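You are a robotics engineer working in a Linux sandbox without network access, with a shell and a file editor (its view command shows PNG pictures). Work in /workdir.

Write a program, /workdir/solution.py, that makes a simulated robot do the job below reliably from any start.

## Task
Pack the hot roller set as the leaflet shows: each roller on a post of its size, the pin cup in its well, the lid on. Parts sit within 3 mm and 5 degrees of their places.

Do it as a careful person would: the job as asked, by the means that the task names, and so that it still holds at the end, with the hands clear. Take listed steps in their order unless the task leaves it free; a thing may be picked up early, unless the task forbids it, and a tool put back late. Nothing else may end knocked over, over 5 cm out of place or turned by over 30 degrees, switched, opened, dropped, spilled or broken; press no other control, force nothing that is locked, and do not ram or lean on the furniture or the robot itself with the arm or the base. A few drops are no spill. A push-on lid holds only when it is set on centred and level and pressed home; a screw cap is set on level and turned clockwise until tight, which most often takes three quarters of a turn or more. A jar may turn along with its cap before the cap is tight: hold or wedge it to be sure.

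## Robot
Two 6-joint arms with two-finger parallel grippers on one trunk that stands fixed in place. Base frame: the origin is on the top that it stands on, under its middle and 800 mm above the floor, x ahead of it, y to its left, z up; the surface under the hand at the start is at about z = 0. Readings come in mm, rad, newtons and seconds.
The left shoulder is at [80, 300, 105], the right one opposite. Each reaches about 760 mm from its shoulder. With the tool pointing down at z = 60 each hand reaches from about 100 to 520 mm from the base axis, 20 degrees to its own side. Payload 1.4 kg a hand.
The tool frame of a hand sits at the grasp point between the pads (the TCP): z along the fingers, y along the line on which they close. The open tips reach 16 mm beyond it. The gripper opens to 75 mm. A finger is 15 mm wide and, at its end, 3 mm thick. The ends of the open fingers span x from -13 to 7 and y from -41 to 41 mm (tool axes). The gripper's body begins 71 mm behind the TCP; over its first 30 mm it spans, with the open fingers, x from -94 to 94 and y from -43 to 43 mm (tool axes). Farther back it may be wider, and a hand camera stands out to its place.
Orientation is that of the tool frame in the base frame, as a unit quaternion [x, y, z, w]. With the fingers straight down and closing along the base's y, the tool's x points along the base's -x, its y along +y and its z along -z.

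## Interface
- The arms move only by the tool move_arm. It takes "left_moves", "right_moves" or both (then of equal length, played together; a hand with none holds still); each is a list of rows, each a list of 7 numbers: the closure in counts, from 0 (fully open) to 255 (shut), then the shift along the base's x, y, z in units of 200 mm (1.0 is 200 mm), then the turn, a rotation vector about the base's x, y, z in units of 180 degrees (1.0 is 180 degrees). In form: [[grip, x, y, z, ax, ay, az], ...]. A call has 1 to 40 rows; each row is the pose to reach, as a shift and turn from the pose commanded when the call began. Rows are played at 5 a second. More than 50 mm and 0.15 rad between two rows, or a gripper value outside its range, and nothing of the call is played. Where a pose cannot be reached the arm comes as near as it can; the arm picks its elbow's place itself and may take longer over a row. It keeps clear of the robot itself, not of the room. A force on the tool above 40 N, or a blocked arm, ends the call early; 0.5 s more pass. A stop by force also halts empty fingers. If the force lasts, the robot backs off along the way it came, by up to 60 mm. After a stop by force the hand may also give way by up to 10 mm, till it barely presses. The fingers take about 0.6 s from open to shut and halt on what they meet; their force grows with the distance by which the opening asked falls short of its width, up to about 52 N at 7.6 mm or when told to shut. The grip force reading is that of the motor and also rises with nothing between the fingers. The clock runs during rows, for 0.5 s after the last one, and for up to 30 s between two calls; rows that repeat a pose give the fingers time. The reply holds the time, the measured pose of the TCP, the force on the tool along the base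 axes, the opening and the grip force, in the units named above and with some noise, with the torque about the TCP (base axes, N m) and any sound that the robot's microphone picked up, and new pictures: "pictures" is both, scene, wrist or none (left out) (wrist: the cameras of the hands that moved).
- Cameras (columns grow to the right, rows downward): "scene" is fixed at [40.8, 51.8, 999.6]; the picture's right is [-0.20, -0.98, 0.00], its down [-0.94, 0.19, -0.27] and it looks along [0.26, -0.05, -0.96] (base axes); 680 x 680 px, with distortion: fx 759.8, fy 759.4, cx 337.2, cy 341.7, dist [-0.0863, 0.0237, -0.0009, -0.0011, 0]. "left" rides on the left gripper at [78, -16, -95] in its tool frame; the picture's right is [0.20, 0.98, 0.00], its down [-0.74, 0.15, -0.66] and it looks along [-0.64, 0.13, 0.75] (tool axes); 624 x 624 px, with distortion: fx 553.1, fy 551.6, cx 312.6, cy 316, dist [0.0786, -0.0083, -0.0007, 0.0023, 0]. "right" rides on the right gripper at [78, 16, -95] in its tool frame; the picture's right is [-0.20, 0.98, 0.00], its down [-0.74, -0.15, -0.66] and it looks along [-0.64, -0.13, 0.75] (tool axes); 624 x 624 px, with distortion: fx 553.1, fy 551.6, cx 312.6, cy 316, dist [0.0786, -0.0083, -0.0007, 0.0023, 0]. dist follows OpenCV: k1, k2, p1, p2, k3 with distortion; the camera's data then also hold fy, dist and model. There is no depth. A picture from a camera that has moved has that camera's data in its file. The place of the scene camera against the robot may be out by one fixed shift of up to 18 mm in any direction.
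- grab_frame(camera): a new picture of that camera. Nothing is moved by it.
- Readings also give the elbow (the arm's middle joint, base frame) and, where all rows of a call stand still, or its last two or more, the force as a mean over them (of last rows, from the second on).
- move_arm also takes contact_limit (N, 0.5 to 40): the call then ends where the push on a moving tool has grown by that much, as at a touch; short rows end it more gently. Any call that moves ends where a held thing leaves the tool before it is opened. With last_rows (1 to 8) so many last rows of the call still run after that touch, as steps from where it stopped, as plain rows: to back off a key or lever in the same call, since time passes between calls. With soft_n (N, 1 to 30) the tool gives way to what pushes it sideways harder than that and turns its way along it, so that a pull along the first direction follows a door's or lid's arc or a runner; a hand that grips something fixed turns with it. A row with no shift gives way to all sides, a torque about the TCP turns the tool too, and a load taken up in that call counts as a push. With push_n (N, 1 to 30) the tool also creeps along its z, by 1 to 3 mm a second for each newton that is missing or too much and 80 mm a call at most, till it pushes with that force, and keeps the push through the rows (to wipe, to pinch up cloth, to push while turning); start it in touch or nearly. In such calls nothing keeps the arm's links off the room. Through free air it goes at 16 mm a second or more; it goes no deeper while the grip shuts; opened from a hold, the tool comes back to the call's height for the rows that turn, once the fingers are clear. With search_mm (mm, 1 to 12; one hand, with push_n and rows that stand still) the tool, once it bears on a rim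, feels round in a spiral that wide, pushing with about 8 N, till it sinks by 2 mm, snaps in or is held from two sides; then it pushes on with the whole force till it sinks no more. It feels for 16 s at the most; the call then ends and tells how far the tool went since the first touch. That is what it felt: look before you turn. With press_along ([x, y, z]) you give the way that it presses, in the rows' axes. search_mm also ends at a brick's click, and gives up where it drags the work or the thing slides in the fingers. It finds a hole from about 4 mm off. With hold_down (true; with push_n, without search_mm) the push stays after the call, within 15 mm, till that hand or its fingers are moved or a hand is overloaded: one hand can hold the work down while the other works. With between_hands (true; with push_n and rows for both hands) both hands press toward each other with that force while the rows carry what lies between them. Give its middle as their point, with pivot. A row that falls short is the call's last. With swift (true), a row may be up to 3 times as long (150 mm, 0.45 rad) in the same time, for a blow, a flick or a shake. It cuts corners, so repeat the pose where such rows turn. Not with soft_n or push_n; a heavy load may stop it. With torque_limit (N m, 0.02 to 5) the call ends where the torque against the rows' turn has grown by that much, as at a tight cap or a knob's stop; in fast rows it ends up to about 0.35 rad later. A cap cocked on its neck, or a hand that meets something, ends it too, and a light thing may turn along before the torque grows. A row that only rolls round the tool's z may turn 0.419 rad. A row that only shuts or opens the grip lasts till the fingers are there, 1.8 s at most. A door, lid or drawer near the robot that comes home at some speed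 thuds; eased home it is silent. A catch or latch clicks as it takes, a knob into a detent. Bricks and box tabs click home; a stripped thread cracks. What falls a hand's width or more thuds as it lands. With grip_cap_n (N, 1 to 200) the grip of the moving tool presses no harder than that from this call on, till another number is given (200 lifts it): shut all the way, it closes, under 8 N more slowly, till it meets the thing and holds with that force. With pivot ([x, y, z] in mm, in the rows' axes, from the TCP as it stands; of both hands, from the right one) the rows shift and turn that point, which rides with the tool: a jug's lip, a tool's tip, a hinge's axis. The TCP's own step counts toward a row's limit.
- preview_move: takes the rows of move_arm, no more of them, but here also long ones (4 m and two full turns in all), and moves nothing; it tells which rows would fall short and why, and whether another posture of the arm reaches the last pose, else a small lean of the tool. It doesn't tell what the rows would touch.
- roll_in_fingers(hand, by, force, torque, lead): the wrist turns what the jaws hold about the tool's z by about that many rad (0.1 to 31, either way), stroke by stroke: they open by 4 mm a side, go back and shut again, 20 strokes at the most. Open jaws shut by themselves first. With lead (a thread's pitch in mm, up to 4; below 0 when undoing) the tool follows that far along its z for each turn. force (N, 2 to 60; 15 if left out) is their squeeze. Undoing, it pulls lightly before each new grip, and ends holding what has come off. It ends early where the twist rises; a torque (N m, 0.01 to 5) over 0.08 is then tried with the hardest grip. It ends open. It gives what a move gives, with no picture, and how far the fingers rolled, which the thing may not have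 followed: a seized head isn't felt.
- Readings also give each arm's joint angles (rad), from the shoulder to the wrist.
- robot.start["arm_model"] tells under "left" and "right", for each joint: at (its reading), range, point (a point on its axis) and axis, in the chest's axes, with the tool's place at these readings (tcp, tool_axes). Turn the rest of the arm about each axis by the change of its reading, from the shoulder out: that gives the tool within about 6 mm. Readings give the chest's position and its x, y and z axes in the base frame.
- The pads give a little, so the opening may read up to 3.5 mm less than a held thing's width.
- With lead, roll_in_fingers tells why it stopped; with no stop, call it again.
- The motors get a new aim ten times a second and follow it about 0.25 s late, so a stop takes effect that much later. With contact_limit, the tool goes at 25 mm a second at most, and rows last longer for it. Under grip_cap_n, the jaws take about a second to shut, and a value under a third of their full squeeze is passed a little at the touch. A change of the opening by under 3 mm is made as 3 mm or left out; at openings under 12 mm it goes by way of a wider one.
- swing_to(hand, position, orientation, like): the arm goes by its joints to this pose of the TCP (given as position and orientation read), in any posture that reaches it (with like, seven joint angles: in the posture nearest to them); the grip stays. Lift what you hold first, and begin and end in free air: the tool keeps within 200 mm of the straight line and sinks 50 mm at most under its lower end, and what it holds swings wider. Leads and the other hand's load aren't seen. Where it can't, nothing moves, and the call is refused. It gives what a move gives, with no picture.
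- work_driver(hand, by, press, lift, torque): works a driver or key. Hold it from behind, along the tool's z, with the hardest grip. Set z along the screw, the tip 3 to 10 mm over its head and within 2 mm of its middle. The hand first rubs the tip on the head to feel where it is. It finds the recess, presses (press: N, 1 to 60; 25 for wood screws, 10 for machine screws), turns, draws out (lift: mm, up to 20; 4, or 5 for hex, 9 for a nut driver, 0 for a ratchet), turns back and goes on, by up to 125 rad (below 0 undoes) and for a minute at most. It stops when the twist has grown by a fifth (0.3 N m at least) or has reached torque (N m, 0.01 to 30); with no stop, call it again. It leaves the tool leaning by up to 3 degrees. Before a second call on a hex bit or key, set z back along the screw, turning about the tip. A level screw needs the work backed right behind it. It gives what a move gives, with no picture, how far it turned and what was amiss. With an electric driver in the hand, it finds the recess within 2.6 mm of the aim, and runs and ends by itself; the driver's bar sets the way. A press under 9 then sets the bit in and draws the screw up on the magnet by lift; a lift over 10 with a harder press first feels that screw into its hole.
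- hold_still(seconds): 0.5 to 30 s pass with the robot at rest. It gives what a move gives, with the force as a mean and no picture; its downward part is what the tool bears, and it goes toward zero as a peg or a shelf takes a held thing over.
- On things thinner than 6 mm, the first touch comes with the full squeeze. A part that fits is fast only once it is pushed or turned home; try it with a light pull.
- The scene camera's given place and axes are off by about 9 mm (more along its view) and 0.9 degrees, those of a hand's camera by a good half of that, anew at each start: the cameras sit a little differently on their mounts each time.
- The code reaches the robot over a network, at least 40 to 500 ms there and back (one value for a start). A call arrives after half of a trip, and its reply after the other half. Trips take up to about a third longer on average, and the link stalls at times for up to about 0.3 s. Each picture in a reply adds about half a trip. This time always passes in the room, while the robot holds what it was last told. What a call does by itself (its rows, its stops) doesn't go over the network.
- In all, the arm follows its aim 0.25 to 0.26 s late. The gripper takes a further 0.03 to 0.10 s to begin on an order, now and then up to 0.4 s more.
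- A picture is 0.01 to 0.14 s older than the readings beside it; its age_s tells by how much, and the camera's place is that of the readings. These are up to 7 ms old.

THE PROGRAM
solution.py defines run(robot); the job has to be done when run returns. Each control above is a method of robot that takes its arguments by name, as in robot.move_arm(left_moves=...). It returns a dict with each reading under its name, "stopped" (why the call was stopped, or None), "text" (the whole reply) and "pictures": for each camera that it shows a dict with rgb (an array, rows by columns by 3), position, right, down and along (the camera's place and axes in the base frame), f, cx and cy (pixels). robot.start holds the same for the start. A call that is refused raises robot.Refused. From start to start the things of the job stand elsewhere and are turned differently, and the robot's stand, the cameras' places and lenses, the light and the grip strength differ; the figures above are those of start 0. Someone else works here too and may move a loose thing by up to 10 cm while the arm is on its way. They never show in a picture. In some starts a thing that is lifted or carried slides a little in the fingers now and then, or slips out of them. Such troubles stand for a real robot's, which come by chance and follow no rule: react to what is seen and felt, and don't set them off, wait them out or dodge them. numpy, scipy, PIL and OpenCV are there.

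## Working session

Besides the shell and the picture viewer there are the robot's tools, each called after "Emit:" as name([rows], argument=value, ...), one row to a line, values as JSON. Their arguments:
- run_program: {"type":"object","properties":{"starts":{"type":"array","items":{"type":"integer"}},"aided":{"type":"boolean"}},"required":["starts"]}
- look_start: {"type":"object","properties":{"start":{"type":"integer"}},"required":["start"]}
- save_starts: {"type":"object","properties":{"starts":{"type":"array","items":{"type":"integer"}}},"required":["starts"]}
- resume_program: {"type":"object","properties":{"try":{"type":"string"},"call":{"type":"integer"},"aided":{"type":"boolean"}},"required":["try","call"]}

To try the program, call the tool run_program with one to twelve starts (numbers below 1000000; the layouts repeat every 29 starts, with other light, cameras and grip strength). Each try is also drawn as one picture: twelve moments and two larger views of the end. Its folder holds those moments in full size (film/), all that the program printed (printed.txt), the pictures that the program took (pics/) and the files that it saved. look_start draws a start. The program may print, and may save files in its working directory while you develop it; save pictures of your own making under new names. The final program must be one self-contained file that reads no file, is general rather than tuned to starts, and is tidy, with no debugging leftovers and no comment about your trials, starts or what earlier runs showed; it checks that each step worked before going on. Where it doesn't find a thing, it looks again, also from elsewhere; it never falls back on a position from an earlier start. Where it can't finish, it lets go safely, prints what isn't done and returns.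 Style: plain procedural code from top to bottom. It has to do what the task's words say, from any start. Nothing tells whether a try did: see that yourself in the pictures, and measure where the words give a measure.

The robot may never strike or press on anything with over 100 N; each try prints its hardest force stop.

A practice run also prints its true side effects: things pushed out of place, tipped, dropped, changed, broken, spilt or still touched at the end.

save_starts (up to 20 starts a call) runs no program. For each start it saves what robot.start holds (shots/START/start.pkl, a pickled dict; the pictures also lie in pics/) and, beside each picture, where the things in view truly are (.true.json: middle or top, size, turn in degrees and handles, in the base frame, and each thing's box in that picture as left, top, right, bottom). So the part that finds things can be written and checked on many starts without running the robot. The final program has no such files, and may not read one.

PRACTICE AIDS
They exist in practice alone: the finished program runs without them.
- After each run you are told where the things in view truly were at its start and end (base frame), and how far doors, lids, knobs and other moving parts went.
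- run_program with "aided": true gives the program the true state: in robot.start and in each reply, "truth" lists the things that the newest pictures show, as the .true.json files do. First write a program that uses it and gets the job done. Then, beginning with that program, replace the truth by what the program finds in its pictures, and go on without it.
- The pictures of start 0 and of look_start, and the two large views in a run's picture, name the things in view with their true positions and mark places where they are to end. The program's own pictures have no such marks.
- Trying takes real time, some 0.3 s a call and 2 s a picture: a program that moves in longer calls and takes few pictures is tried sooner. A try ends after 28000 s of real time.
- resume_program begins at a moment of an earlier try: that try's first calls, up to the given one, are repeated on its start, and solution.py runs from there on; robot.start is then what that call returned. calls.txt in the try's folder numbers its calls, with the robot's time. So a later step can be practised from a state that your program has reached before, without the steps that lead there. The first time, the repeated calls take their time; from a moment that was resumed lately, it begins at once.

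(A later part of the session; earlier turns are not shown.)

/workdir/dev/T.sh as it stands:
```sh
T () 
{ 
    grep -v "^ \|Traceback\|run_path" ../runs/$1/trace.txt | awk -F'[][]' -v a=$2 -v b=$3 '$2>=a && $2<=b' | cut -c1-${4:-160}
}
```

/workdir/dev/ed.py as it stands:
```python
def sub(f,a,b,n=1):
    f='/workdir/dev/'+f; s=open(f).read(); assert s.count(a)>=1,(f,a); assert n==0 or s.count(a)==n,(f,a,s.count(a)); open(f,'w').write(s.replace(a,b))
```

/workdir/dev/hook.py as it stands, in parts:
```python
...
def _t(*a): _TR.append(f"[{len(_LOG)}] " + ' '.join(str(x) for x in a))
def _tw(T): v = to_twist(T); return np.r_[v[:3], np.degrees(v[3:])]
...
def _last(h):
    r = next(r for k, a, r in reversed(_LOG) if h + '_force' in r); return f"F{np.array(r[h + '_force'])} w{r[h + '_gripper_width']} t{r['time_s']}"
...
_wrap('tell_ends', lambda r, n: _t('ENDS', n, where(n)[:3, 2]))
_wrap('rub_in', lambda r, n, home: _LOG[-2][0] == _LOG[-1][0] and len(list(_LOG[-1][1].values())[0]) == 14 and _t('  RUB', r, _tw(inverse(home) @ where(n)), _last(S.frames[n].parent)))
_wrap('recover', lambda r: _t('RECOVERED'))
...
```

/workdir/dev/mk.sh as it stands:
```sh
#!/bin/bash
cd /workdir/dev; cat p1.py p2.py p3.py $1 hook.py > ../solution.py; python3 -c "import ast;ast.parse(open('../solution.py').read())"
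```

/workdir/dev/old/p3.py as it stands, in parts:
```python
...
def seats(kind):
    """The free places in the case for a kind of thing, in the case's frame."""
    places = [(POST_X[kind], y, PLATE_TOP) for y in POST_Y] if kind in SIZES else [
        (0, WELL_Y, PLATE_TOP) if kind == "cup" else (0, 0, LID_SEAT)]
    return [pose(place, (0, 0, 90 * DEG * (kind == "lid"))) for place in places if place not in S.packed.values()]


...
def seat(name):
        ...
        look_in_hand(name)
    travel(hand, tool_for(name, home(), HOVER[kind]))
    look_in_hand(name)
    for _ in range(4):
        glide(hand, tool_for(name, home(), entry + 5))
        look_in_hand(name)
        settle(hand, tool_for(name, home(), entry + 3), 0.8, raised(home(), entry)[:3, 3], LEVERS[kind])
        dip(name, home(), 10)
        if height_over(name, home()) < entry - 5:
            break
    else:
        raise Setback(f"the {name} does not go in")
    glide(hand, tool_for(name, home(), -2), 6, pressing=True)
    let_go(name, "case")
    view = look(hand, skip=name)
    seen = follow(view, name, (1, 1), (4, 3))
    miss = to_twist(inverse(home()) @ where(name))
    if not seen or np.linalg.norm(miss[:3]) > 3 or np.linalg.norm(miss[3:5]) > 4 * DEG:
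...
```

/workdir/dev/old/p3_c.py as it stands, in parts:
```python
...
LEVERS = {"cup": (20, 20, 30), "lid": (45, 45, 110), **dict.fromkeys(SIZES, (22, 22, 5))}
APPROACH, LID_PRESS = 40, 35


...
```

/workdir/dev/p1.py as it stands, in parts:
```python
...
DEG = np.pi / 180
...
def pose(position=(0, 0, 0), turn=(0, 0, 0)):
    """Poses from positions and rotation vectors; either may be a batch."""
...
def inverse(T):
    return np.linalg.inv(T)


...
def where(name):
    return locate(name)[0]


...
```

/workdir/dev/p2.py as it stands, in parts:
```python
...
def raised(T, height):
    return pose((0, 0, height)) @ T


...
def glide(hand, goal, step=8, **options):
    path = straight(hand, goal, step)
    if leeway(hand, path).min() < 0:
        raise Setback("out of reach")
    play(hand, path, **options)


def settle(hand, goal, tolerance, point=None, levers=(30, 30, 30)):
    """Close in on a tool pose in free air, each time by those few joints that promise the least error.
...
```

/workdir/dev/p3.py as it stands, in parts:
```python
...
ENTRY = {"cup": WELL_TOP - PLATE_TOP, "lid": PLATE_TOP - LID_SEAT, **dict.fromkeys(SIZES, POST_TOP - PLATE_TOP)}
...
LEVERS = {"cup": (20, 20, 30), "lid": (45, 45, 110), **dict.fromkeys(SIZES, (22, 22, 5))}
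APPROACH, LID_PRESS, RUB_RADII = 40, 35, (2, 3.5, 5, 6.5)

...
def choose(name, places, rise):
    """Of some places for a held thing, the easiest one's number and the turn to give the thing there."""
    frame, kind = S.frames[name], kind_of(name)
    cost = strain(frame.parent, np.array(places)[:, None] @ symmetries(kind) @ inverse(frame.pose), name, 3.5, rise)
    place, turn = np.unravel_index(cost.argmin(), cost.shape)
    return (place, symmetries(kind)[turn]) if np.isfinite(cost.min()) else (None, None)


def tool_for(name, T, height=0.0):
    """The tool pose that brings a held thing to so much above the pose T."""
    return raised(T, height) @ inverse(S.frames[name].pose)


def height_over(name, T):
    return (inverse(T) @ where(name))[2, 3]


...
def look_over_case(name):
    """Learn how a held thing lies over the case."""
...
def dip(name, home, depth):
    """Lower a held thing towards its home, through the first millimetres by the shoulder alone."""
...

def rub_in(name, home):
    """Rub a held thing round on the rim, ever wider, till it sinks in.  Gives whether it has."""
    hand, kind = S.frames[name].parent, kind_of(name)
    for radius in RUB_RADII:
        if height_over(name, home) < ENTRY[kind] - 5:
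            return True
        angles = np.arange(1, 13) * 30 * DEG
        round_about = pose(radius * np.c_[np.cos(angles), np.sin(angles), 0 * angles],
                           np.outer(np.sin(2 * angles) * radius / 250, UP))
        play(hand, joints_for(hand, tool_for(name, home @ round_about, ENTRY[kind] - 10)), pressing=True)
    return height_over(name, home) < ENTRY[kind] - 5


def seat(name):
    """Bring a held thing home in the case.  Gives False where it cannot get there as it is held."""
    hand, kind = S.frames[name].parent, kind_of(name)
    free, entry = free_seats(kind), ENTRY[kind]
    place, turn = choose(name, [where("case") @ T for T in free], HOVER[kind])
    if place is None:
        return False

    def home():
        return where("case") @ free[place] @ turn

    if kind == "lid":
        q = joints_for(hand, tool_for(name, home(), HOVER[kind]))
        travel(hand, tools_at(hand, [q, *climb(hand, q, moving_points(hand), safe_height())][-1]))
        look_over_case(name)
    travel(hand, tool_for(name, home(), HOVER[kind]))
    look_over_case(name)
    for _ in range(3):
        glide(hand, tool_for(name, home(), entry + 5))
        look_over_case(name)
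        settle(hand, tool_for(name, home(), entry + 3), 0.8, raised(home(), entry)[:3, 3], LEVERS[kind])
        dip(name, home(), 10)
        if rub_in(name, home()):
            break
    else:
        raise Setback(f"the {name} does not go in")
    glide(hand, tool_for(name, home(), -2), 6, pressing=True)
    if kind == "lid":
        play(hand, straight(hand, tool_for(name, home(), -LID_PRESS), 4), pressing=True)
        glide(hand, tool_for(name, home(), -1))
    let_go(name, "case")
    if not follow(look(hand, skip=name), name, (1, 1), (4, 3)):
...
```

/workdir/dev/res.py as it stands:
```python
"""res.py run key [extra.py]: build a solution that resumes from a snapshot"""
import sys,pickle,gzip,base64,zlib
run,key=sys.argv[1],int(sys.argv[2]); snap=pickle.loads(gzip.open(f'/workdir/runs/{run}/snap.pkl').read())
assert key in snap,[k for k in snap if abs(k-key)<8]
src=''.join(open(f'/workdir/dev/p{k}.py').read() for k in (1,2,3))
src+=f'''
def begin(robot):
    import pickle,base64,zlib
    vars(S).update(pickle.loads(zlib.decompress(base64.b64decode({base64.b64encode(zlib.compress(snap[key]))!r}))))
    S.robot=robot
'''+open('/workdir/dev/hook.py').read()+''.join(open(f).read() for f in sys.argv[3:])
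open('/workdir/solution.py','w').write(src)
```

Emit:
resume_program(try="015_start42", call=185)

```text
start 42: the program ran to its end; ended at 627 s after 69 calls; force stops 0; side effects: none; picture: runs/016_start42/film.png
truly, at the start (base frame, mm): roller case middle [303.0, 0.0, 52.0], turned -90.0 degrees; large hair roller middle [223.0, 190.0, 36.0], turned -90.0 degrees; large hair roller middle [303.0, 330.0, 36.0], turned -90.0 degrees; large hair roller middle [383.0, 260.0, 36.0], turned -90.0 degrees; medium hair roller middle [223.0, 260.0, 36.0], turned -90.0 degrees; medium hair roller middle [303.0, 190.0, 36.0], turned -90.0 degrees; medium hair roller middle [383.0, 330.0, 36.0], turned -90.0 degrees; small hair roller middle [223.0, 330.0, 36.0], turned -90.0 degrees; small hair roller middle [383.0, 190.0, 36.0], turned -90.0 degrees; small hair roller middle [303.0, 260.0, 36.0], turned -90.0 degrees; pin cup middle [181.0, 70.0, 25.0], turned -180.0 degrees; clear roller lid middle [303.0, -265.0, 58.0], turned -180.0 degrees; grey work mat middle [303.0, 0.0, 3.0], turned -90.0 degrees; roller leaflet middle [567.0, 0.0, 133.0], turned -90.0 degrees
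truly, at the end (base frame, mm): roller case middle [303.0, 0.0, 52.0], turned -90.0 degrees; large hair roller middle [347.0, 85.0, 80.0], turned -110.0 degrees; large hair roller middle [347.0, 31.0, 80.0], turned -139.0 degrees; large hair roller middle [347.0, -25.0, 80.0], turned -129.0 degrees; medium hair roller middle [299.0, 85.0, 80.0], turned -140.0 degrees; medium hair roller middle [299.0, -25.0, 80.0], turned -90.0 degrees; medium hair roller middle [299.0, 30.0, 80.0], turned -120.0 degrees; small hair roller middle [257.0, 85.0, 80.0], turned 130.0 degrees; small hair roller middle [257.0, -25.0, 80.0], turned -161.0 degrees; small hair roller middle [257.0, 30.0, 80.0], turned -169.0 degrees; pin cup middle [303.0, -84.0, 69.0], turned 90.0 degrees; clear roller lid middle [303.0, 1.0, 94.0], turned -90.0 degrees; polish lid middle [230.0, -640.0, 15.0], turned -90.0 degrees; polish tin middle [230.0, -640.0, 8.0], turned -90.0 degrees; polish dauber middle [220.0, -730.0, 37.0], turned -90.0 degrees; shoe brush middle [325.0, -700.0, 20.0], turned -85.0 degrees
Setback: the cup does not go in
The set is packed.
calls 69 pics 13 packed 11 setbacks 1
```

```bash
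cd /workdir/dev; . ./T.sh; T 016_start42 1 69 150 | grep -v "glide\|grip\|travel"
```

```text
[2] look right ok ce mt l1 m1 s1 ld BAD 
[2] follow cup True cp:109/.70/.63/.9 right [ 2.8 -0.7 34.3 -5.9  0.7 -0.3]
[4] look right ok ce mt l1 m1 s1 ld BAD 
[4] follow cup True cp:108/.66/.61/1.0 right [ 2.9 -0.4 34.  -4.7  0.3 -0.3]
[6]   settle err [ 0.   0.   0.5  0.3 -0.9  0.3] sag [-0.  -0.1 -0.1 -0.1 -0.  -0.1] F[ 0.9  0.  -0.2] w33.6 t477.4
[7]   DIP [-0.5  0.1 12.5  0.3 -0.5  0.2] F[1.4 2.1 9.4] w33.6 t479.8
[11]   RUB False [ 1.6  1.8 12.1  0.8  0.1  0.1] F[-3.  -2.5  4.2] w33.6 t494.2
[13] look right ok ce l1 m1 s1 ld BAD 
[13] follow cup True cp:106/.69/.64/1.0 right [ 1.9 -0.1 33.3 -3.1  0.3 -0.6]
[14]   settle err [ 0.1 -0.4  0.1  0.1 -1.1  0.1] sag [ 0.  -0.1 -0.2 -0.  -0.  -0. ] F[ 0.6 -0.2 -0.2] w33.6 t497.8
[15]   DIP [-0.7  1.7 12.8  0.8 -0.4  0. ] F[0.9 1.7 8. ] w33.6 t500.2
[19]   RUB False [ 1.   2.9 12.5  1.   0.   0.3] F[-3.7 -2.3  3.5] w33.6 t514.6
[21] look right ok ce l1 m1 s1 ld BAD 
[21] follow cup True cp:106/.68/.60/1.0 right [ 0.7 -0.1 34.2 -1.7 -0.3 -0.5]
[22]   settle err [-0.3 -0.1  0.8  1.1 -0.7 -0.1] sag [ 0.1 -0.1 -0.2 -0.   0.   0. ] F[-2.6 -1.9 -2.1] w33.6 t518.2
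[23]   DIP [-0.2  0.3 11.4  0.6 -0.4 -0.3] F[ 2.1 -0.3  6.4] w33.6 t520.6
[27]   RUB False [ 1.8  1.1 11.   0.7 -0.2  0. ] F[-3.9 -3.1  2.7] w33.6 t535.0
[27] SETBACK in seat the cup does not go in
[28] RECOVERED
[30] look right ok ce mt l1 m1 s1 ld BAD 
[30] follow cup True cp:108/.69/.54/1.0 right [-0.1 -0.7 34.5 -0.6  0.4 -0.6]
[32] look right ok ce l1 m1 s1 ld BAD 
[32] follow cup True cp:109/.72/.68/1.0 right [-0.  -0.1 34.5  0.6 -0.5 -0.4]
[34]   settle err [-0.3  0.1  0.6  0.6 -0.7  0.1] sag [ 0.1 -0.1 -0.2 -0.1  0.   0. ] F[-1.  -1.7 -1.3] w33.6 t545.0
[35]   DIP [-0.6 -0.2 11.   0.3 -0.4 -0. ] F[1.6 2.4 8.6] w33.6 t547.3
[39]   RUB True [-3.4  0.8  1.6 -0.1  1.8  0.1] F[-3.5 -1.8 -0.6] w33.6 t561.7
[43] look right ok ce mt l1 m1 s1 ld BAD 
[43] follow cup True cp:107/.71/.62/1.0 case [ -2.  -83.7  44.4  -0.5   1.8  -0.7]
[43] == seat cup True [None, None]
[45] stock right camera missing  True packed 10
[45] plan lid [ 303.5 -268.9    5. ] right cost 2.1 gap 9 pitch 20 None
[47] look right ok  BAD 
[47] follow lid True ld:124/.77/.72/.2 None [ 304.  -267.4    4.9   -0.1    0.7  179.6]
[48]   settle err [-0.5 -0.8  0.1  0.6  1.4 -0.4] sag [ 0.1  0.  -0.2 -0.  -0.1  0.1] F[ 0.6 -1.  -0.1] w33.6 t580.7
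[49]   settle err [ 0.2  0.   1.3  0.2 -0.1 -0.1] sag [ 0.1  0.1 -0.1 -0.1 -0.   0.1] F[ 0.7 -0.8  0.3] w33.6 t582.9
[51] == take lid None [None, 'lid']
[53] look right ok ce m2 m3 s2 s3 BAD mt:224/.43/.41/-1.0 l3:98/.27/.17/.6
[53] follow lid True ld:86/.72/.70/.8 right [ 35.   -0.3  95.2 -20.3  -0.7  -0.5]
[55] look right ok ce l1 l2 l3 m1 m2 m3 s2 s3 BAD mt:195/.39/.36/-1.0
[55] follow lid True ld:86/.73/.68/.8 right [ 35.   -0.4  95.3 -20.3  -0.6  -0.7]
[57] look right ok l1 l2 l3 m1 m2 m3 s1 s2 s3 BAD mt:148/.41/.34/-1.0
[57] follow lid True ld:86/.75/.71/.8 right [ 35.1  -0.3  95.2 -20.3  -0.7  -0.4]
[60]   settle err [ 0.  -0.1 -1.8 -0.2  0.6 -0.1] sag [ 0.  -0.4 -0.6 -0.3 -0.2 -0. ] F[-0.2  0.6 -0.6] w17.7 t604.4
[61]   DIP [ 0.5 -1.5 -1.1 -0.6 -0.2 -0.4] F[3.3 2.2 0.6] w17.7 t606.8
[67] look right ok ce l1 l2 l3 m2 m3 s2 s3 BAD mt:231/.48/.41/-1.0
[67] follow lid True ld:120/.66/.60/.2 case [  0.3   1.9  34.6  -0.4   0.3 -89.8]
[67] == seat lid True [None, None]
[69] packed 11 cpu 7 {'case': [304.2, -3.2, 5.0, -0.0, -0.1, 0.0], 'cup': [305.0, -87.2, 48.8, -0.6, -1.1, 0.3], 'lid': [306.1, -0.2, 41.1, 0.0, -0.1,
```

```bash
cd /workdir/dev; python3 - <<'EOF'
from ed import sub
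sub('p3.py',"(2, 3.5, 5, 6.5)","(4, 6, 8, 10)")
sub('p3.py',"np.sin(2 * angles) * radius / 250","np.sin(2 * angles) * radius / 400")
sub('p3.py',"round_about, ENTRY[kind] - 10)","round_about, ENTRY[kind] - 8)")
EOF
cat > y2.py <<'EOF'

_pl = play
def play(hand, path, pressing=False, **k):
    _pl(hand, path, pressing, **k)
    if pressing: _t('    at', _tw(inverse(_H[0]) @ where('cup')), _last(hand))
_H = [0]
def _run(robot):
    begin(robot); name, hand = 'cup', 'right'; entry = ENTRY[name]
    place, turn = choose(name, [where("case") @ T for T in seats(name)], 36)
    for off in ((3.5, 0, 0), (-3.5, 0, 0), (0, 5, 0), (2.5, -4, 0), (-2.5, 0, 4)):
        def home(): return where('case') @ seats(name)[0] @ pose((*off[:2], 0), (0, 0, off[2] * DEG)) @ turn
        glide(hand, tool_for(name, home(), entry + 8)); look_over_case(name); _H[0] = where('case') @ seats(name)[0] @ turn
        settle(hand, tool_for(name, home(), entry + 3), 0.8, raised(home(), entry)[:3, 3], LEVERS[name])
        dip(name, home(), 10); _t('RESULT', off, rub_in(name, home()))
        glide(hand, tool_for(name, _H[0], entry + 10))
EOF
python3 res.py 015_start42 185 y2.py
```

```text
(no output)
```

Emit:
resume_program(try="015_start42", call=185)

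```text
start 42: the program ran to its end; ended at 585 s after 50 calls; force stops 0; side effects: pin cup is still touched; picture: runs/017_start42/film.png
truly, at the start (base frame, mm): roller case middle [303.0, 0.0, 52.0], turned -90.0 degrees; large hair roller middle [223.0, 190.0, 36.0], turned -90.0 degrees; large hair roller middle [303.0, 330.0, 36.0], turned -90.0 degrees; large hair roller middle [383.0, 260.0, 36.0], turned -90.0 degrees; medium hair roller middle [223.0, 260.0, 36.0], turned -90.0 degrees; medium hair roller middle [303.0, 190.0, 36.0], turned -90.0 degrees; medium hair roller middle [383.0, 330.0, 36.0], turned -90.0 degrees; small hair roller middle [223.0, 330.0, 36.0], turned -90.0 degrees; small hair roller middle [383.0, 190.0, 36.0], turned -90.0 degrees; small hair roller middle [303.0, 260.0, 36.0], turned -90.0 degrees; pin cup middle [181.0, 70.0, 25.0], turned -180.0 degrees; clear roller lid middle [303.0, -265.0, 58.0], turned -180.0 degrees; grey work mat middle [303.0, 0.0, 3.0], turned -90.0 degrees; roller leaflet middle [567.0, 0.0, 133.0], turned -90.0 degrees
truly, at the end (base frame, mm): roller case middle [303.0, 0.0, 52.0], turned -90.0 degrees; large hair roller middle [347.0, 85.0, 80.0], turned -110.0 degrees; large hair roller middle [347.0, 31.0, 80.0], turned -139.0 degrees; large hair roller middle [347.0, -25.0, 80.0], turned -129.0 degrees; medium hair roller middle [299.0, 85.0, 80.0], turned -140.0 degrees; medium hair roller middle [299.0, -25.0, 80.0], turned -90.0 degrees; medium hair roller middle [299.0, 30.0, 80.0], turned -120.0 degrees; small hair roller middle [257.0, 85.0, 80.0], turned 130.0 degrees; small hair roller middle [257.0, -25.0, 80.0], turned -161.0 degrees; small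 hair roller middle [257.0, 30.0, 80.0], turned -169.0 degrees; pin cup middle [302.0, -85.0, 90.0], turned 90.0 degrees; clear roller lid middle [303.0, -265.0, 58.0], turned -180.0 degrees; grey work mat middle [303.0, 0.0, 3.0], turned -90.0 degrees; roller leaflet middle [567.0, 0.0, 133.0], turned -90.0 degrees; green t-shirt middle [-48.0, 738.0, 48.0], its own corners (two of the hem, then the upper outer ends) [[-44.0, 622.0, 19.0], [-68.0, 753.0, 7.0], [77.0, 646.0, 8.0], [-110.0, 665.0, 7.0]], the middle of its top edge [-19.0, 867.0, 10.0], 13% lying open; blue shorts middle [271.0, 825.0, -71.0], its own corners (two of the hem, then the upper outer ends) [[262.0, 773.0, -103.0], [379.0, 778.0, -103.0], [393.0, 886.0, -101.0], [244.0, 913.0, -101.0]], the middle of its top edge [349.0, 841.0, -103.0], 18% lying open
calls 50 pics 5 packed 9 setbacks 0
```

```bash
cd /workdir/dev; grep " at \|RESULT\|Error" ../runs/017_start42/trace.txt | cut -c1-100
```

```text
[6]     at [ 3.8  1.  12.6  0.7 -0.7  0.2] F[1.  2.6 6.5] w33.6 t479.4
[7]     at [ 3.   2.9 12.9  0.9 -0.   0.3] F[-2.7 -2.   3.5] w33.6 t483.0
[8]     at [ 5.8  2.6 12.3  0.8 -0.4  0.4] F[-4.1 -2.8  2.6] w33.6 t486.5
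[9]     at [ 5.8  2.2 12.5  0.6  0.5  0.4] F[-3.7 -2.6  1.6] w33.6 t490.1
[10]     at [ 6.4  1.5 12.2  0.7  0.5  0.3] F[-2.6 -1.9  2.8] w33.6 t493.7
[10] RESULT (3.5, 0, 0) False
[16]     at [-3.7  0.4 11.4  0.3 -0.4 -0. ] F[1.2 2.  5.1] w33.6 t502.8
[17]     at [-4.4  2.3  9.4  0.5  0.3  0.5] F[-2.  -1.9  1.4] w33.6 t506.4
[18]     at [-3.7  2.6  8.6  0.5  0.5  0.4] F[-2.7 -2.1  1. ] w33.6 t510.0
[19]     at [-3.7  2.4  7.9  0.6  1.1  0.3] F[-2.4 -2.6  1.1] w33.6 t513.6
[20]     at [-2.4  3.3  7.2  0.5  1.6  0.3] F[-2.8 -2.5  1. ] w33.6 t517.2
[20] RESULT (-3.5, 0, 0) False
[25]     at [-0.4  5.6 11.4  0.5 -0.6  0.1] F[2.2 1.3 5.9] w33.6 t525.3
[26]     at [ 0.7  7.9 11.5  0.7 -0.1  0.4] F[-1.4 -0.9  1.4] w33.6 t528.9
[27]     at [ 1.7  7.  11.7  0.4  0.2  0.1] F[-3.1 -2.3  1.5] w33.6 t532.4
[28]     at [-0.2  3.   3.5 -0.6  1.1  0.1] F[-1.9 -2.2 -2.3] w33.6 t536.0
[28] RESULT (0, 5, 0) True
[33]     at [ 2.5 -3.8 11.8  0.5 -0.7  0.1] F[0.9 3.3 6.8] w33.6 t544.3
[34]     at [ 2.6 -3.1 12.8  0.6 -0.1  0.3] F[-2.3 -1.4  5.3] w33.6 t547.9
[35]     at [ 3.2 -2.3 12.5  0.5  0.1  0.5] F[-3.4 -1.7  4.5] w33.6 t551.5
[36]     at [1.  1.  3.4 1.  1.8 0.5] F[-3.7 -1.8 -0.8] w33.6 t555.1
[36] RESULT (2.5, -4, 0) True
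[45]     at [-2.5  0.4 11.2  0.5 -0.6  3.8] F[2.4 1.4 5. ] w33.6 t569.2
[46]     at [-2.4  1.3 10.2  0.3 -0.   4. ] F[-3.  -1.7  2.3] w33.6 t572.9
[47]     at [-2.1  1.9  9.9  0.2  0.2  3.6] F[-2.5 -3.2  1.2] w33.6 t576.5
[48]     at [-1.6  1.7  9.5  0.3  0.9  3.8] F[-3.  -2.9  1. ] w33.6 t580.1
[49]     at [0.4 2.3 9.7 0.5 1.  3.6] F[-2.6 -1.7  1.9] w33.6 t583.6
[49] RESULT (-2.5, 0, 4) False
```

```bash
cd /workdir/dev; python3 - <<'EOF'
from ed import sub
s=open('p3.py').read(); a=s.index('def rub_in('); b=s.index('def seat('); open('p3.py','w').write(s[:a]+s[b:])
sub('p3.py',"APPROACH, LID_PRESS, RUB_RADII = 40, 35, (4, 6, 8, 10)","APPROACH, LID_PRESS = 40, 35\nSIDE_STEPS = ((0, 0), (0, 0), (2, 0), (-2, 0), (1, 3), (-1, -3), (3.5, -1.5), (-3.5, 1.5))")
sub('p3.py','''    def home():
        return where("case") @ free[place] @ turn
''','''    def home():
        return where("case") @ aside @ free[place] @ turn
''')
sub('p3.py','''    free, entry = free_seats(kind), ENTRY[kind]
''','''    free, entry, aside = free_seats(kind), ENTRY[kind], np.eye(4)
''')
sub('p3.py','''    for _ in range(3):
        glide(hand, tool_for(name, home(), entry + 5))
''','''    for x, y in SIDE_STEPS:
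        aside = pose((x, y, 0))
        glide(hand, tool_for(name, home(), entry + 5))
''')
sub('p3.py',"        if rub_in(name, home()):\n","        if height_over(name, home()) < entry - 5:\n")
s=open('hook.py').read(); s=''.join(l for l in s.splitlines(True) if "'rub_in'" not in l); open('hook.py','w').write(s)
EOF
cat > y1.py <<'EOF'

_fs = free_seats; _OFF = {'cup': pose((3.5, 0, 0)), 'lid': pose((-1, 3.5, 0))}
def free_seats(kind): return [T @ _OFF.get(kind, np.eye(4)) for T in _fs(kind)]
EOF
python3 res.py 015_start42 185 y1.py
```

```text
(no output)
```

Emit:
resume_program(try="015_start42", call=185)

```text
start 42: the program ran to its end; ended at 581 s after 61 calls; force stops 0; side effects: none; picture: runs/018_start42/film.png
truly, at the start (base frame, mm): roller case middle [303.0, 0.0, 52.0], turned -90.0 degrees; large hair roller middle [223.0, 190.0, 36.0], turned -90.0 degrees; large hair roller middle [303.0, 330.0, 36.0], turned -90.0 degrees; large hair roller middle [383.0, 260.0, 36.0], turned -90.0 degrees; medium hair roller middle [223.0, 260.0, 36.0], turned -90.0 degrees; medium hair roller middle [303.0, 190.0, 36.0], turned -90.0 degrees; medium hair roller middle [383.0, 330.0, 36.0], turned -90.0 degrees; small hair roller middle [223.0, 330.0, 36.0], turned -90.0 degrees; small hair roller middle [383.0, 190.0, 36.0], turned -90.0 degrees; small hair roller middle [303.0, 260.0, 36.0], turned -90.0 degrees; pin cup middle [181.0, 70.0, 25.0], turned -180.0 degrees; clear roller lid middle [303.0, -265.0, 58.0], turned -180.0 degrees; grey work mat middle [303.0, 0.0, 3.0], turned -90.0 degrees; roller leaflet middle [567.0, 0.0, 133.0], turned -90.0 degrees
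truly, at the end (base frame, mm): roller case middle [303.0, 0.0, 52.0], turned -90.0 degrees; large hair roller middle [347.0, 85.0, 80.0], turned -110.0 degrees; large hair roller middle [347.0, 31.0, 80.0], turned -139.0 degrees; large hair roller middle [347.0, -25.0, 80.0], turned -129.0 degrees; medium hair roller middle [299.0, 85.0, 80.0], turned -140.0 degrees; medium hair roller middle [299.0, -25.0, 80.0], turned -90.0 degrees; medium hair roller middle [299.0, 30.0, 80.0], turned -120.0 degrees; small hair roller middle [257.0, 85.0, 80.0], turned 130.0 degrees; small hair roller middle [257.0, -25.0, 80.0], turned -161.0 degrees; small hair roller middle [257.0, 30.0, 80.0], turned -169.0 degrees; pin cup middle [304.0, -83.0, 69.0], turned 90.0 degrees; clear roller lid middle [303.0, 1.0, 94.0], turned -90.0 degrees; polish lid middle [230.0, -640.0, 15.0], turned -90.0 degrees; polish tin middle [230.0, -640.0, 8.0], turned -90.0 degrees; polish dauber middle [220.0, -730.0, 37.0], turned -90.0 degrees; shoe brush middle [325.0, -700.0, 20.0], turned -85.0 degrees
The set is packed.
calls 61 pics 12 packed 11 setbacks 0
```

```bash
cd /workdir/dev; grep "DIP\|==\|Error\|follow lid" ../runs/018_start42/trace.txt | cut -c1-120
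```

```text
[7]   DIP [-0.1  0.8 12.3  0.3 -0.6 -0.2] F[1.9 1.6 8.6] w33.6 t479.8
[16]   DIP [-0.2  0.1 11.1  0.3 -0.3  0.1] F[0.8 1.6 8. ] w33.6 t492.8
[20]   DIP [-0.2 -0.1 12.6  0.4 -0.3  0.1] F[1.4 3.1 6.5] w33.6 t498.7
[30]   DIP [-0.8  1.5  6.6  0.4 -0.3  0.1] F[ 1.7 -0.2  0.5] w33.6 t513.0
[34] == seat cup True [None, None]
[38] follow lid True ld:123/.76/.70/.2 None [ 308.5 -268.3    4.9   -0.1    0.7  179.6]
[41] == take lid None [None, 'lid']
[43] follow lid True ld:83/.70/.66/.9 right [ 33.2  -0.4  93.6 -20.   -0.6  -0.6]
[45] follow lid True ld:82/.71/.66/.9 right [ 33.2  -0.4  93.6 -20.   -0.6  -0.6]
[47] follow lid True ld:84/.76/.71/.9 right [ 33.4  -0.3  93.4 -20.   -0.7  -0.4]
[53]   DIP [-2.2  1.9  2.3  0.8  0.9  0.1] F[2.6 3.4 2.2] w17.7 t560.2
[59] follow lid True ld:124/.73/.70/.3 case [ -0.3   1.5  35.   -0.3   0.1 -89.9]
[59] == seat lid True [None, None]
```

```bash
cd /workdir/dev; ./mk.sh; export OMP_NUM_THREADS=1 OPENBLAS_NUM_THREADS=1; python3 mock.py 3 7
```

```text
7 OK drops 0 hits 0 [] | The set is packed.; calls 200 pics 58 packed 11 setbacks 0; 
3 OK drops 0 hits 0 [] | The set is packed.; calls 211 pics 60 packed 11 setbacks 0; 
```

Emit:
run_program(starts=[62,63,64,65,66,67])

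```text
start 62: the program ran to its end; ended at 634 s after 251 calls; force stops 0; side effects: none; picture: runs/019_start62/film.png
truly, at the start (base frame, mm): roller case middle [303.0, -150.0, 52.0], turned -90.0 degrees; large hair roller middle [223.0, 40.0, 36.0], turned -90.0 degrees; large hair roller middle [303.0, 180.0, 36.0], turned -90.0 degrees; large hair roller middle [383.0, 110.0, 36.0], turned -90.0 degrees; medium hair roller middle [223.0, 110.0, 36.0], turned -90.0 degrees; medium hair roller middle [303.0, 40.0, 36.0], turned -90.0 degrees; medium hair roller middle [383.0, 180.0, 36.0], turned -90.0 degrees; small hair roller middle [223.0, 180.0, 36.0], turned -90.0 degrees; small hair roller middle [383.0, 40.0, 36.0], turned -90.0 degrees; small hair roller middle [303.0, 110.0, 36.0], turned -90.0 degrees; pin cup middle [104.0, -63.0, 20.0], turned -116.0 degrees; clear roller lid middle [303.0, -415.0, 58.0], turned -180.0 degrees; grey work mat middle [303.0, -150.0, 3.0], turned -90.0 degrees; roller leaflet middle [567.0, -150.0, 133.0], turned -90.0 degrees
truly, at the end (base frame, mm): roller case middle [303.0, -150.0, 52.0], turned -90.0 degrees; large hair roller middle [347.0, -120.0, 80.0], turned -141.0 degrees; large hair roller middle [347.0, -65.0, 80.0], turned -124.0 degrees; large hair roller middle [347.0, -175.0, 80.0], turned -110.0 degrees; medium hair roller middle [299.0, -120.0, 80.0], turned -141.0 degrees; medium hair roller middle [299.0, -175.0, 80.0], turned -139.0 degrees; medium hair roller middle [299.0, -65.0, 80.0], turned -107.0 degrees; small hair roller middle [257.0, -175.0, 80.0], turned -150.0 degrees; small hair roller middle [257.0, -120.0, 80.0], turned -99.0 degrees;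 small hair roller middle [257.0, -65.0, 80.0], turned -59.0 degrees; pin cup middle [304.0, -233.0, 69.0], turned -90.0 degrees; clear roller lid middle [304.0, -149.0, 94.0], turned -90.0 degrees; polish lid middle [230.0, -790.0, 15.0], turned -90.0 degrees; polish tin middle [230.0, -790.0, 8.0], turned -90.0 degrees; polish dauber middle [220.0, -880.0, 37.0], turned -90.0 degrees; shoe brush middle [325.0, -850.0, 20.0], turned -85.0 degrees
Setback: out of reach
The set is packed.
calls 251 pics 63 packed 11 setbacks 1

start 63: the program ran to its end; ended at 580 s after 243 calls; force stops 0; side effects: none; picture: runs/019_start63/film.png
truly, at the start (base frame, mm): roller case middle [303.0, 0.0, 52.0], turned -90.0 degrees; large hair roller middle [223.0, 190.0, 36.0], turned -90.0 degrees; large hair roller middle [303.0, 330.0, 36.0], turned -90.0 degrees; large hair roller middle [383.0, 260.0, 36.0], turned -90.0 degrees; medium hair roller middle [223.0, 260.0, 36.0], turned -90.0 degrees; medium hair roller middle [303.0, 190.0, 36.0], turned -90.0 degrees; medium hair roller middle [383.0, 330.0, 36.0], turned -90.0 degrees; small hair roller middle [223.0, 330.0, 36.0], turned -90.0 degrees; small hair roller middle [383.0, 190.0, 36.0], turned -90.0 degrees; small hair roller middle [303.0, 260.0, 36.0], turned -90.0 degrees; pin cup middle [112.0, 131.0, 20.0], turned 51.0 degrees; clear roller lid middle [303.0, -265.0, 58.0], turned -180.0 degrees; grey work mat middle [303.0, 0.0, 3.0], turned -90.0 degrees; roller leaflet middle [577.0, 9.0, 133.0], turned -90.0 degrees; boot lace end middle [544.0, -611.0, 181.0]; first bench drawer middle [108.0, 347.0, -127.0], slid to 0.0 (shut 0.0, open 340.0)
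truly, at the end (base frame, mm): roller case middle [303.0, 0.0, 52.0], turned -90.0 degrees; large hair roller middle [347.0, 85.0, 80.0], turned -140.0 degrees; large hair roller middle [347.0, 30.0, 80.0], turned -140.0 degrees; large hair roller middle [347.0, -25.0, 80.0], turned -124.0 degrees; medium hair roller middle [299.0, 85.0, 80.0], turned -64.0 degrees; medium hair roller middle [299.0, -25.0, 80.0], turned -89.0 degrees; medium hair roller middle [299.0, 30.0, 80.0], turned -119.0 degrees; small hair roller middle [257.0, 85.0, 80.0], turned -156.0 degrees; small hair roller middle [257.0, -25.0, 80.0], turned -160.0 degrees; small hair roller middle [257.0, 30.0, 80.0], turned -169.0 degrees; clear roller lid middle [304.0, 1.0, 94.0], turned -90.0 degrees; polish lid middle [230.0, -640.0, 15.0], turned -90.0 degrees; polish tin middle [230.0, -640.0, 8.0], turned -90.0 degrees; polish dauber middle [220.0, -730.0, 37.0], turned -90.0 degrees; shoe brush middle [325.0, -700.0, 20.0], turned -85.0 degrees; green t-shirt middle [-48.0, 738.0, 48.0], its own corners (two of the hem, then the upper outer ends) [[-44.0, 622.0, 19.0], [-68.0, 753.0, 7.0], [77.0, 646.0, 8.0], [-110.0, 665.0, 7.0]], the middle of its top edge [-19.0, 867.0, 10.0], 13% lying open
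truly, parts that move: first bench drawer slides from 0 (shut) to 340 (open) mm: 0 at the start, 0 to 0 on the way, 0 at the end; third bench drawer slides from 0 (shut) to 340 (open) mm: 0 at the start, 0 to 0 on the way, 0 at the end; second bench drawer slides from 0 (shut) to 340 (open) mm: 0 at the start, 0 to 0 on the way, 0 at the end
Setback: the large roller 2 is not where it was
The set is packed.
calls 243 pics 63 packed 11 setbacks 1

start 64: the program ran to its end; ended at 627 s after 268 calls; force stops 0; side effects: none; picture: runs/019_start64/film.png
truly, at the start (base frame, mm): roller case middle [303.0, -50.0, 52.0], turned -90.0 degrees; large hair roller middle [223.0, 140.0, 36.0], turned -90.0 degrees; large hair roller middle [303.0, 280.0, 36.0], turned -90.0 degrees; large hair roller middle [383.0, 210.0, 36.0], turned -90.0 degrees; medium hair roller middle [95.0, 11.0, 31.0], turned 25.0 degrees; medium hair roller middle [303.0, 140.0, 36.0], turned -90.0 degrees; medium hair roller middle [383.0, 280.0, 36.0], turned -90.0 degrees; small hair roller middle [223.0, 280.0, 36.0], turned -90.0 degrees; small hair roller middle [383.0, 140.0, 36.0], turned -90.0 degrees; small hair roller middle [303.0, 210.0, 36.0], turned -90.0 degrees; pin cup middle [94.0, 105.0, 20.0], turned 155.0 degrees; clear roller lid middle [303.0, -315.0, 58.0], turned -180.0 degrees; grey work mat middle [303.0, -50.0, 3.0], turned -90.0 degrees; roller leaflet middle [567.0, -50.0, 133.0], turned -90.0 degrees
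truly, at the end (base frame, mm): roller case middle [303.0, -50.0, 52.0], turned -90.0 degrees; large hair roller middle [347.0, -75.0, 80.0], turned -101.0 degrees; large hair roller middle [347.0, -19.0, 80.0], turned -139.0 degrees; large hair roller middle [346.0, 35.0, 80.0], turned -119.0 degrees; medium hair roller middle [299.0, -75.0, 80.0], turned -34.0 degrees; medium hair roller middle [299.0, -20.0, 80.0], turned -81.0 degrees; medium hair roller middle [299.0, 35.0, 80.0], turned -109.0 degrees; small hair roller middle [257.0, 35.0, 80.0], turned -60.0 degrees; small hair roller middle [257.0, -75.0, 80.0], turned -159.0 degrees; small hair roller middle [257.0, -20.0, 80.0], turned -159.0 degrees; pin cup middle [304.0, -133.0, 69.0], turned 90.0 degrees; clear roller lid middle [303.0, -49.0, 94.0], turned -90.0 degrees; polish lid middle [230.0, -690.0, 15.0], turned -90.0 degrees; polish tin middle [230.0, -690.0, 8.0], turned -90.0 degrees; polish dauber middle [220.0, -780.0, 37.0], turned -90.0 degrees; shoe brush middle [325.0, -750.0, 20.0], turned -85.0 degrees
The set is packed.
calls 268 pics 71 packed 11 setbacks 0

start 65: the program ran to its end; ended at 597 s after 256 calls; force stops 0; side effects: none; picture: runs/019_start65/film.png
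truly, at the start (base frame, mm): roller case middle [303.0, -150.0, 52.0], turned -90.0 degrees; large hair roller middle [223.0, 40.0, 36.0], turned -90.0 degrees; large hair roller middle [303.0, 180.0, 36.0], turned -90.0 degrees; large hair roller middle [383.0, 110.0, 36.0], turned -90.0 degrees; medium hair roller middle [223.0, 110.0, 36.0], turned -90.0 degrees; medium hair roller middle [303.0, 40.0, 36.0], turned -90.0 degrees; medium hair roller middle [383.0, 180.0, 36.0], turned -90.0 degrees; small hair roller middle [223.0, 180.0, 36.0], turned -90.0 degrees; small hair roller middle [383.0, 40.0, 36.0], turned -90.0 degrees; small hair roller middle [303.0, 110.0, 36.0], turned -90.0 degrees; pin cup middle [181.0, -80.0, 25.0], turned -180.0 degrees; clear roller lid middle [303.0, -415.0, 58.0], turned -180.0 degrees; grey work mat middle [303.0, -150.0, 3.0], turned -90.0 degrees; roller leaflet middle [571.0, -147.0, 133.0], turned -91.0 degrees; second bench drawer middle [108.0, -308.0, -127.0], slid to 0.0 (shut 0.0, open 340.0)
truly, at the end (base frame, mm): roller case middle [303.0, -150.0, 52.0], turned -90.0 degrees; large hair roller middle [347.0, -120.0, 80.0], turned -130.0 degrees; large hair roller middle [347.0, -65.0, 80.0], turned -133.0 degrees; large hair roller middle [347.0, -175.0, 80.0], turned -116.0 degrees; medium hair roller middle [299.0, -120.0, 80.0], turned -165.0 degrees; medium hair roller middle [299.0, -175.0, 80.0], turned -140.0 degrees; medium hair roller middle [299.0, -65.0, 80.0], turned -91.0 degrees; small hair roller middle [257.0, -175.0, 80.0], turned -140.0 degrees; small hair roller middle [257.0, -65.0, 80.0], turned -20.0 degrees; small hair roller middle [257.0, -120.0, 80.0], turned -150.0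 degrees; pin cup middle [304.0, -233.0, 69.0], turned 90.0 degrees; clear roller lid middle [303.0, -150.0, 94.0], turned -90.0 degrees
truly, parts that move: second bench drawer slides from 0 (shut) to 340 (open) mm: 0 at the start, 0 to 0 on the way, 0 at the end
Setback: the large roller 3 is not where it was
Setback: neither hand can get at what is due: large
Setback: neither hand can get at what is due: large
Setback: neither hand can get at what is due: large
Setback: out of reach
Setback: out of reach
Setback: out of reach
Setback: out of reach
Setback: out of reach
Setback: out of reach
While clearing up: out of reach
While clearing up: out of reach
Not done: large roller 2, medium roller 3, cup, lid
calls 256 pics 62 packed 7 setbacks 12

start 66: the program ran to its end; ended at 546 s after 238 calls; force stops 0; side effects: none; picture: runs/019_start66/film.png
truly, at the start (base frame, mm): roller case middle [303.0, -150.0, 52.0], turned -90.0 degrees; large hair roller middle [223.0, 40.0, 36.0], turned -90.0 degrees; large hair roller middle [303.0, 180.0, 36.0], turned -90.0 degrees; large hair roller middle [383.0, 110.0, 36.0], turned -90.0 degrees; medium hair roller middle [223.0, 110.0, 36.0], turned -90.0 degrees; medium hair roller middle [303.0, 40.0, 36.0], turned -90.0 degrees; medium hair roller middle [383.0, 180.0, 36.0], turned -90.0 degrees; small hair roller middle [223.0, 180.0, 36.0], turned -90.0 degrees; small hair roller middle [383.0, 40.0, 36.0], turned -90.0 degrees; small hair roller middle [159.0, 224.0, 36.0], turned -75.0 degrees; pin cup middle [118.0, -20.0, 23.0], turned 115.0 degrees; clear roller lid middle [303.0, -415.0, 58.0], turned 180.0 degrees; grey work mat middle [303.0, -150.0, 3.0], turned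 -90.0 degrees; roller leaflet middle [580.0, -144.0, 133.0], turned -91.0 degrees; blue shorts middle [271.0, 675.0, -71.0], its own corners (two of the hem, then the upper outer ends) [[262.0, 623.0, -103.0], [379.0, 628.0, -103.0], [393.0, 736.0, -101.0], [244.0, 763.0, -101.0]], the middle of its top edge [349.0, 691.0, -103.0], 18% lying open
truly, at the end (base frame, mm): roller case middle [303.0, -150.0, 52.0], turned -90.0 degrees; large hair roller middle [347.0, -120.0, 80.0], turned -139.0 degrees; large hair roller middle [347.0, -65.0, 80.0], turned -109.0 degrees; large hair roller middle [347.0, -175.0, 80.0], turned -119.0 degrees; medium hair roller middle [299.0, -120.0, 80.0], turned -141.0 degrees; medium hair roller middle [299.0, -175.0, 80.0], turned -109.0 degrees; medium hair roller middle [299.0, -65.0, 80.0], turned -160.0 degrees; small hair roller middle [257.0, -120.0, 80.0], turned -149.0 degrees; small hair roller middle [257.0, -65.0, 80.0], turned -98.0 degrees; small hair roller middle [257.0, -175.0, 80.0], turned -174.0 degrees; pin cup middle [304.0, -234.0, 69.0], turned 90.0 degrees; clear roller lid middle [304.0, -150.0, 94.0], turned -90.0 degrees; polish lid middle [230.0, -790.0, 15.0], turned -90.0 degrees; green t-shirt middle [-48.0, 588.0, 48.0], its own corners (two of the hem, then the upper outer ends) [[-44.0, 472.0, 19.0], [-68.0, 603.0, 7.0], [77.0, 496.0, 8.0], [-110.0, 515.0, 7.0]], the middle of its top edge [-19.0, 717.0, 10.0], 13% lying open; polish tin middle [230.0, -790.0, 8.0], turned -90.0 degrees; blue shorts middle [271.0, 675.0, -71.0], its own corners (two of the hem, then the upper outer ends) [[262.0, 623.0, -103.0], [379.0, 628.0, -103.0], [393.0, 736.0, -101.0], [244.0, 763.0, -101.0]], the middle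 of its top edge [349.0, 691.0, -103.0], 18% lying open
The set is packed.
calls 238 pics 60 packed 11 setbacks 0

start 67: the program ran to its end; ended at 727 s after 345 calls; force stops 0; side effects: none; picture: runs/019_start67/film.png
truly, at the start (base frame, mm): roller case middle [303.0, -50.0, 52.0], turned -90.0 degrees; large hair roller middle [223.0, 140.0, 36.0], turned -90.0 degrees; large hair roller middle [303.0, 280.0, 36.0], turned -90.0 degrees; large hair roller middle [383.0, 210.0, 36.0], turned -90.0 degrees; medium hair roller middle [223.0, 210.0, 36.0], turned -90.0 degrees; medium hair roller middle [303.0, 140.0, 36.0], turned -90.0 degrees; medium hair roller middle [383.0, 280.0, 36.0], turned -90.0 degrees; small hair roller middle [223.0, 280.0, 36.0], turned -90.0 degrees; small hair roller middle [383.0, 140.0, 36.0], turned -90.0 degrees; small hair roller middle [303.0, 210.0, 36.0], turned -90.0 degrees; pin cup middle [181.0, 20.0, 25.0], turned -180.0 degrees; clear roller lid middle [303.0, -315.0, 58.0], turned -180.0 degrees; grey work mat middle [303.0, -50.0, 3.0], turned -90.0 degrees; roller leaflet middle [577.0, -50.0, 133.0], turned -91.0 degrees
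truly, at the end (base frame, mm): roller case middle [303.0, -50.0, 52.0], turned -90.0 degrees; large hair roller middle [348.0, -75.0, 80.0], turned -100.0 degrees; large hair roller middle [347.0, 35.0, 80.0], turned -119.0 degrees; large hair roller middle [347.0, -19.0, 80.0], turned -120.0 degrees; medium hair roller middle [299.0, 35.0, 80.0], turned -39.0 degrees; medium hair roller middle [299.0, -19.0, 80.0], turned -73.0 degrees; medium hair roller middle [300.0, -75.0, 80.0], turned -119.0 degrees; small hair roller middle [257.0, 35.0, 80.0], turned 140.0 degrees; small hair roller middle [258.0, -75.0, 80.0], turned -149.0 degrees; small hair roller middle [257.0, -20.0, 80.0], turned -160.0 degrees; pin cup middle [304.0, -133.0, 69.0], turned 90.0 degrees; clear roller lid middle [304.0, -49.0, 94.0], turned -90.0 degrees; polish lid middle [230.0, -690.0, 15.0], turned -90.0 degrees; polish tin middle [230.0, -690.0, 8.0], turned -90.0 degrees; polish dauber middle [220.0, -780.0, 37.0], turned -90.0 degrees; shoe brush middle [325.0, -750.0, 20.0], turned -85.0 degrees
Setback: stopped in row 28 (right hand): the held thing left the tool; the commanded pose is now the measured one
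Setback: the lid does not go in
The set is packed.
calls 345 pics 73 packed 11 setbacks 2
```

```bash
cd /workdir/dev; . ./T.sh; grep -n -B4 "SETBACK" ../runs/019_start62/trace.txt | cut -c1-230; echo; grep -B8 -A8 "SETBACK" ../runs/019_start63/trace.txt | cut -c1-170; echo;  grep -B7 -A10 "SETBACK" ../runs/019_start65/trace.txt | head -20 | cut -c1-170
```

```text
267-[200] look right ok  BAD 
268-[200] follow cup True cp:143/.74/.70/1.0 None [100.4 -59.    0.2   0.4   0.5 154.1]
269-[200]   settle err [-0.2 -1.5  4.7  0.5 -0.2 -0.3] sag [-0.1 -0.1 -0.2  0.1 -0.  -0.2] F[-0.1 -1.6 -1.3] w52.1 t518.0
270-[201] TEXT right hand out of reach, approached as far as the arm can: row 1 (row 1: the arm would meet the robot's body; short by 5.0 mm and 0.0 rad)
271:[201] SETBACK in glide out of reach

[31] SEARCHED
[31] plan large roller 1 [384.7 267.3   4.9] left cost 1.1 gap 9 pitch 15 None
[31] plan large roller 2 [226.  194.5   5. ] left cost 1.2 gap 9 pitch 10 None
[31] plan large roller 3 [304.  335.5   5. ] left cost 1.1 gap 9 pitch 15 None
[33] travel right [ 166.1 -591.4  180. ] err [-0.7  2.4 -0.3 -0.3  0.1 -0.1] F[-1.6  4.4 -3.4] w75.0 t126.3
[34] travel left [226.2 194.5  95. ] err [ 0.1 -0.9  1.5  0.  -0.   0. ] F[ 0.4 -0.6 -1.2] w54.0 t132.0
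[35] look left ok ce mt m1 m2 s1 s2 BAD 
[35] follow large roller 2 False l2:120/.30/.29/.5 None [225.6 194.3   5.   -0.    0.2   0. ]
[35] SETBACK in take the large roller 2 is not where it was
[36] grip (62.0,) F[-0.1 -0.8  0.2] w61.9 t134.0
[37] RECOVERED
[38] travel left [166.1 591.2 180. ] err [-1.5  0.3  0.1 -0.5  0.1  0.1] F[ 0.1 -0.2 -0.8] w61.9 t142.1
[40] travel right [194.1 113.9 276. ] err [-1.4 -1.3 -0.4  0.4 -0.1  0.4] F[0.3 0.8 0. ] w75.0 t152.4
[41] find right camera l2[180,209,5]
[41] stock right camera missing  True packed 0
[41] SEARCHED
[41] plan large roller 1 [384.4 267.6   4.8] left cost 1.1 gap 9 pitch 15 None

[36] plan large roller 1 [213.3  42.5   5. ] right cost 0.4 gap 9 pitch 10 None
[36] plan large roller 2 [373.2 113.2   5. ] left cost 1.8 gap 9 pitch 20 None
[36] plan large roller 3 [293.1 182.9   5. ] left cost 1.8 gap 9 pitch 20 None
[38] travel right [ 165.9 -591.3  180. ] err [ 0.9 -3.   1.1 -0.2 -0.4 -0.5] F[ 1.8 -2.3  2.2] w75.1 t140.4
[39] travel left [293. 183.  95.] err [-0.3  0.7  1.1 -0.4 -0.1 -0.3] F[ 0.3  0.2 -0.2] w54.1 t146.3
[40] look left ok mt l2 m3 s1 s2 BAD 
[40] follow large roller 3 False l3:144/.30/.30/.4 None [292.2 183.8   5.   -0.   -0.2  -0. ]
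[40] SETBACK in take the large roller 3 is not where it was
[41] grip (62.1,) F[-0.8  0.6 -1.2] w61.9 t148.2
[42] RECOVERED
[43] travel left [165.9 591.3 180. ] err [ 0.1  0.2 -0.9  0.2  0.2  0.1] F[-0.3 -1.1 -0.9] w61.9 t155.8
[45] travel right [294.8 108.3 284.1] err [ 0.5 -0.2  2.7 -0.1  0.1  0.2] F[3.7 2.  3.1] w75.1 t165.6
[46] find right camera l3[334,166,5]
[46] stock right camera missing  True packed 0
[46] SEARCHED
[46] plan large roller 1 [212.6  43.4   5. ] right cost 0.4 gap 9 pitch 10 None
[46] plan large roller 2 [372.5 114.1   4.9] left cost 1.9 gap 9 pitch 20 None
[46] plan large roller 3 [334.3 165.5   5. ] left cost 2.1 gap 9 pitch 20 None
--
[233] follow lid True ld:118/.68/.63/1.0 case [ 2.   4.8 31.5  0.3 -0.6 90.1]
```

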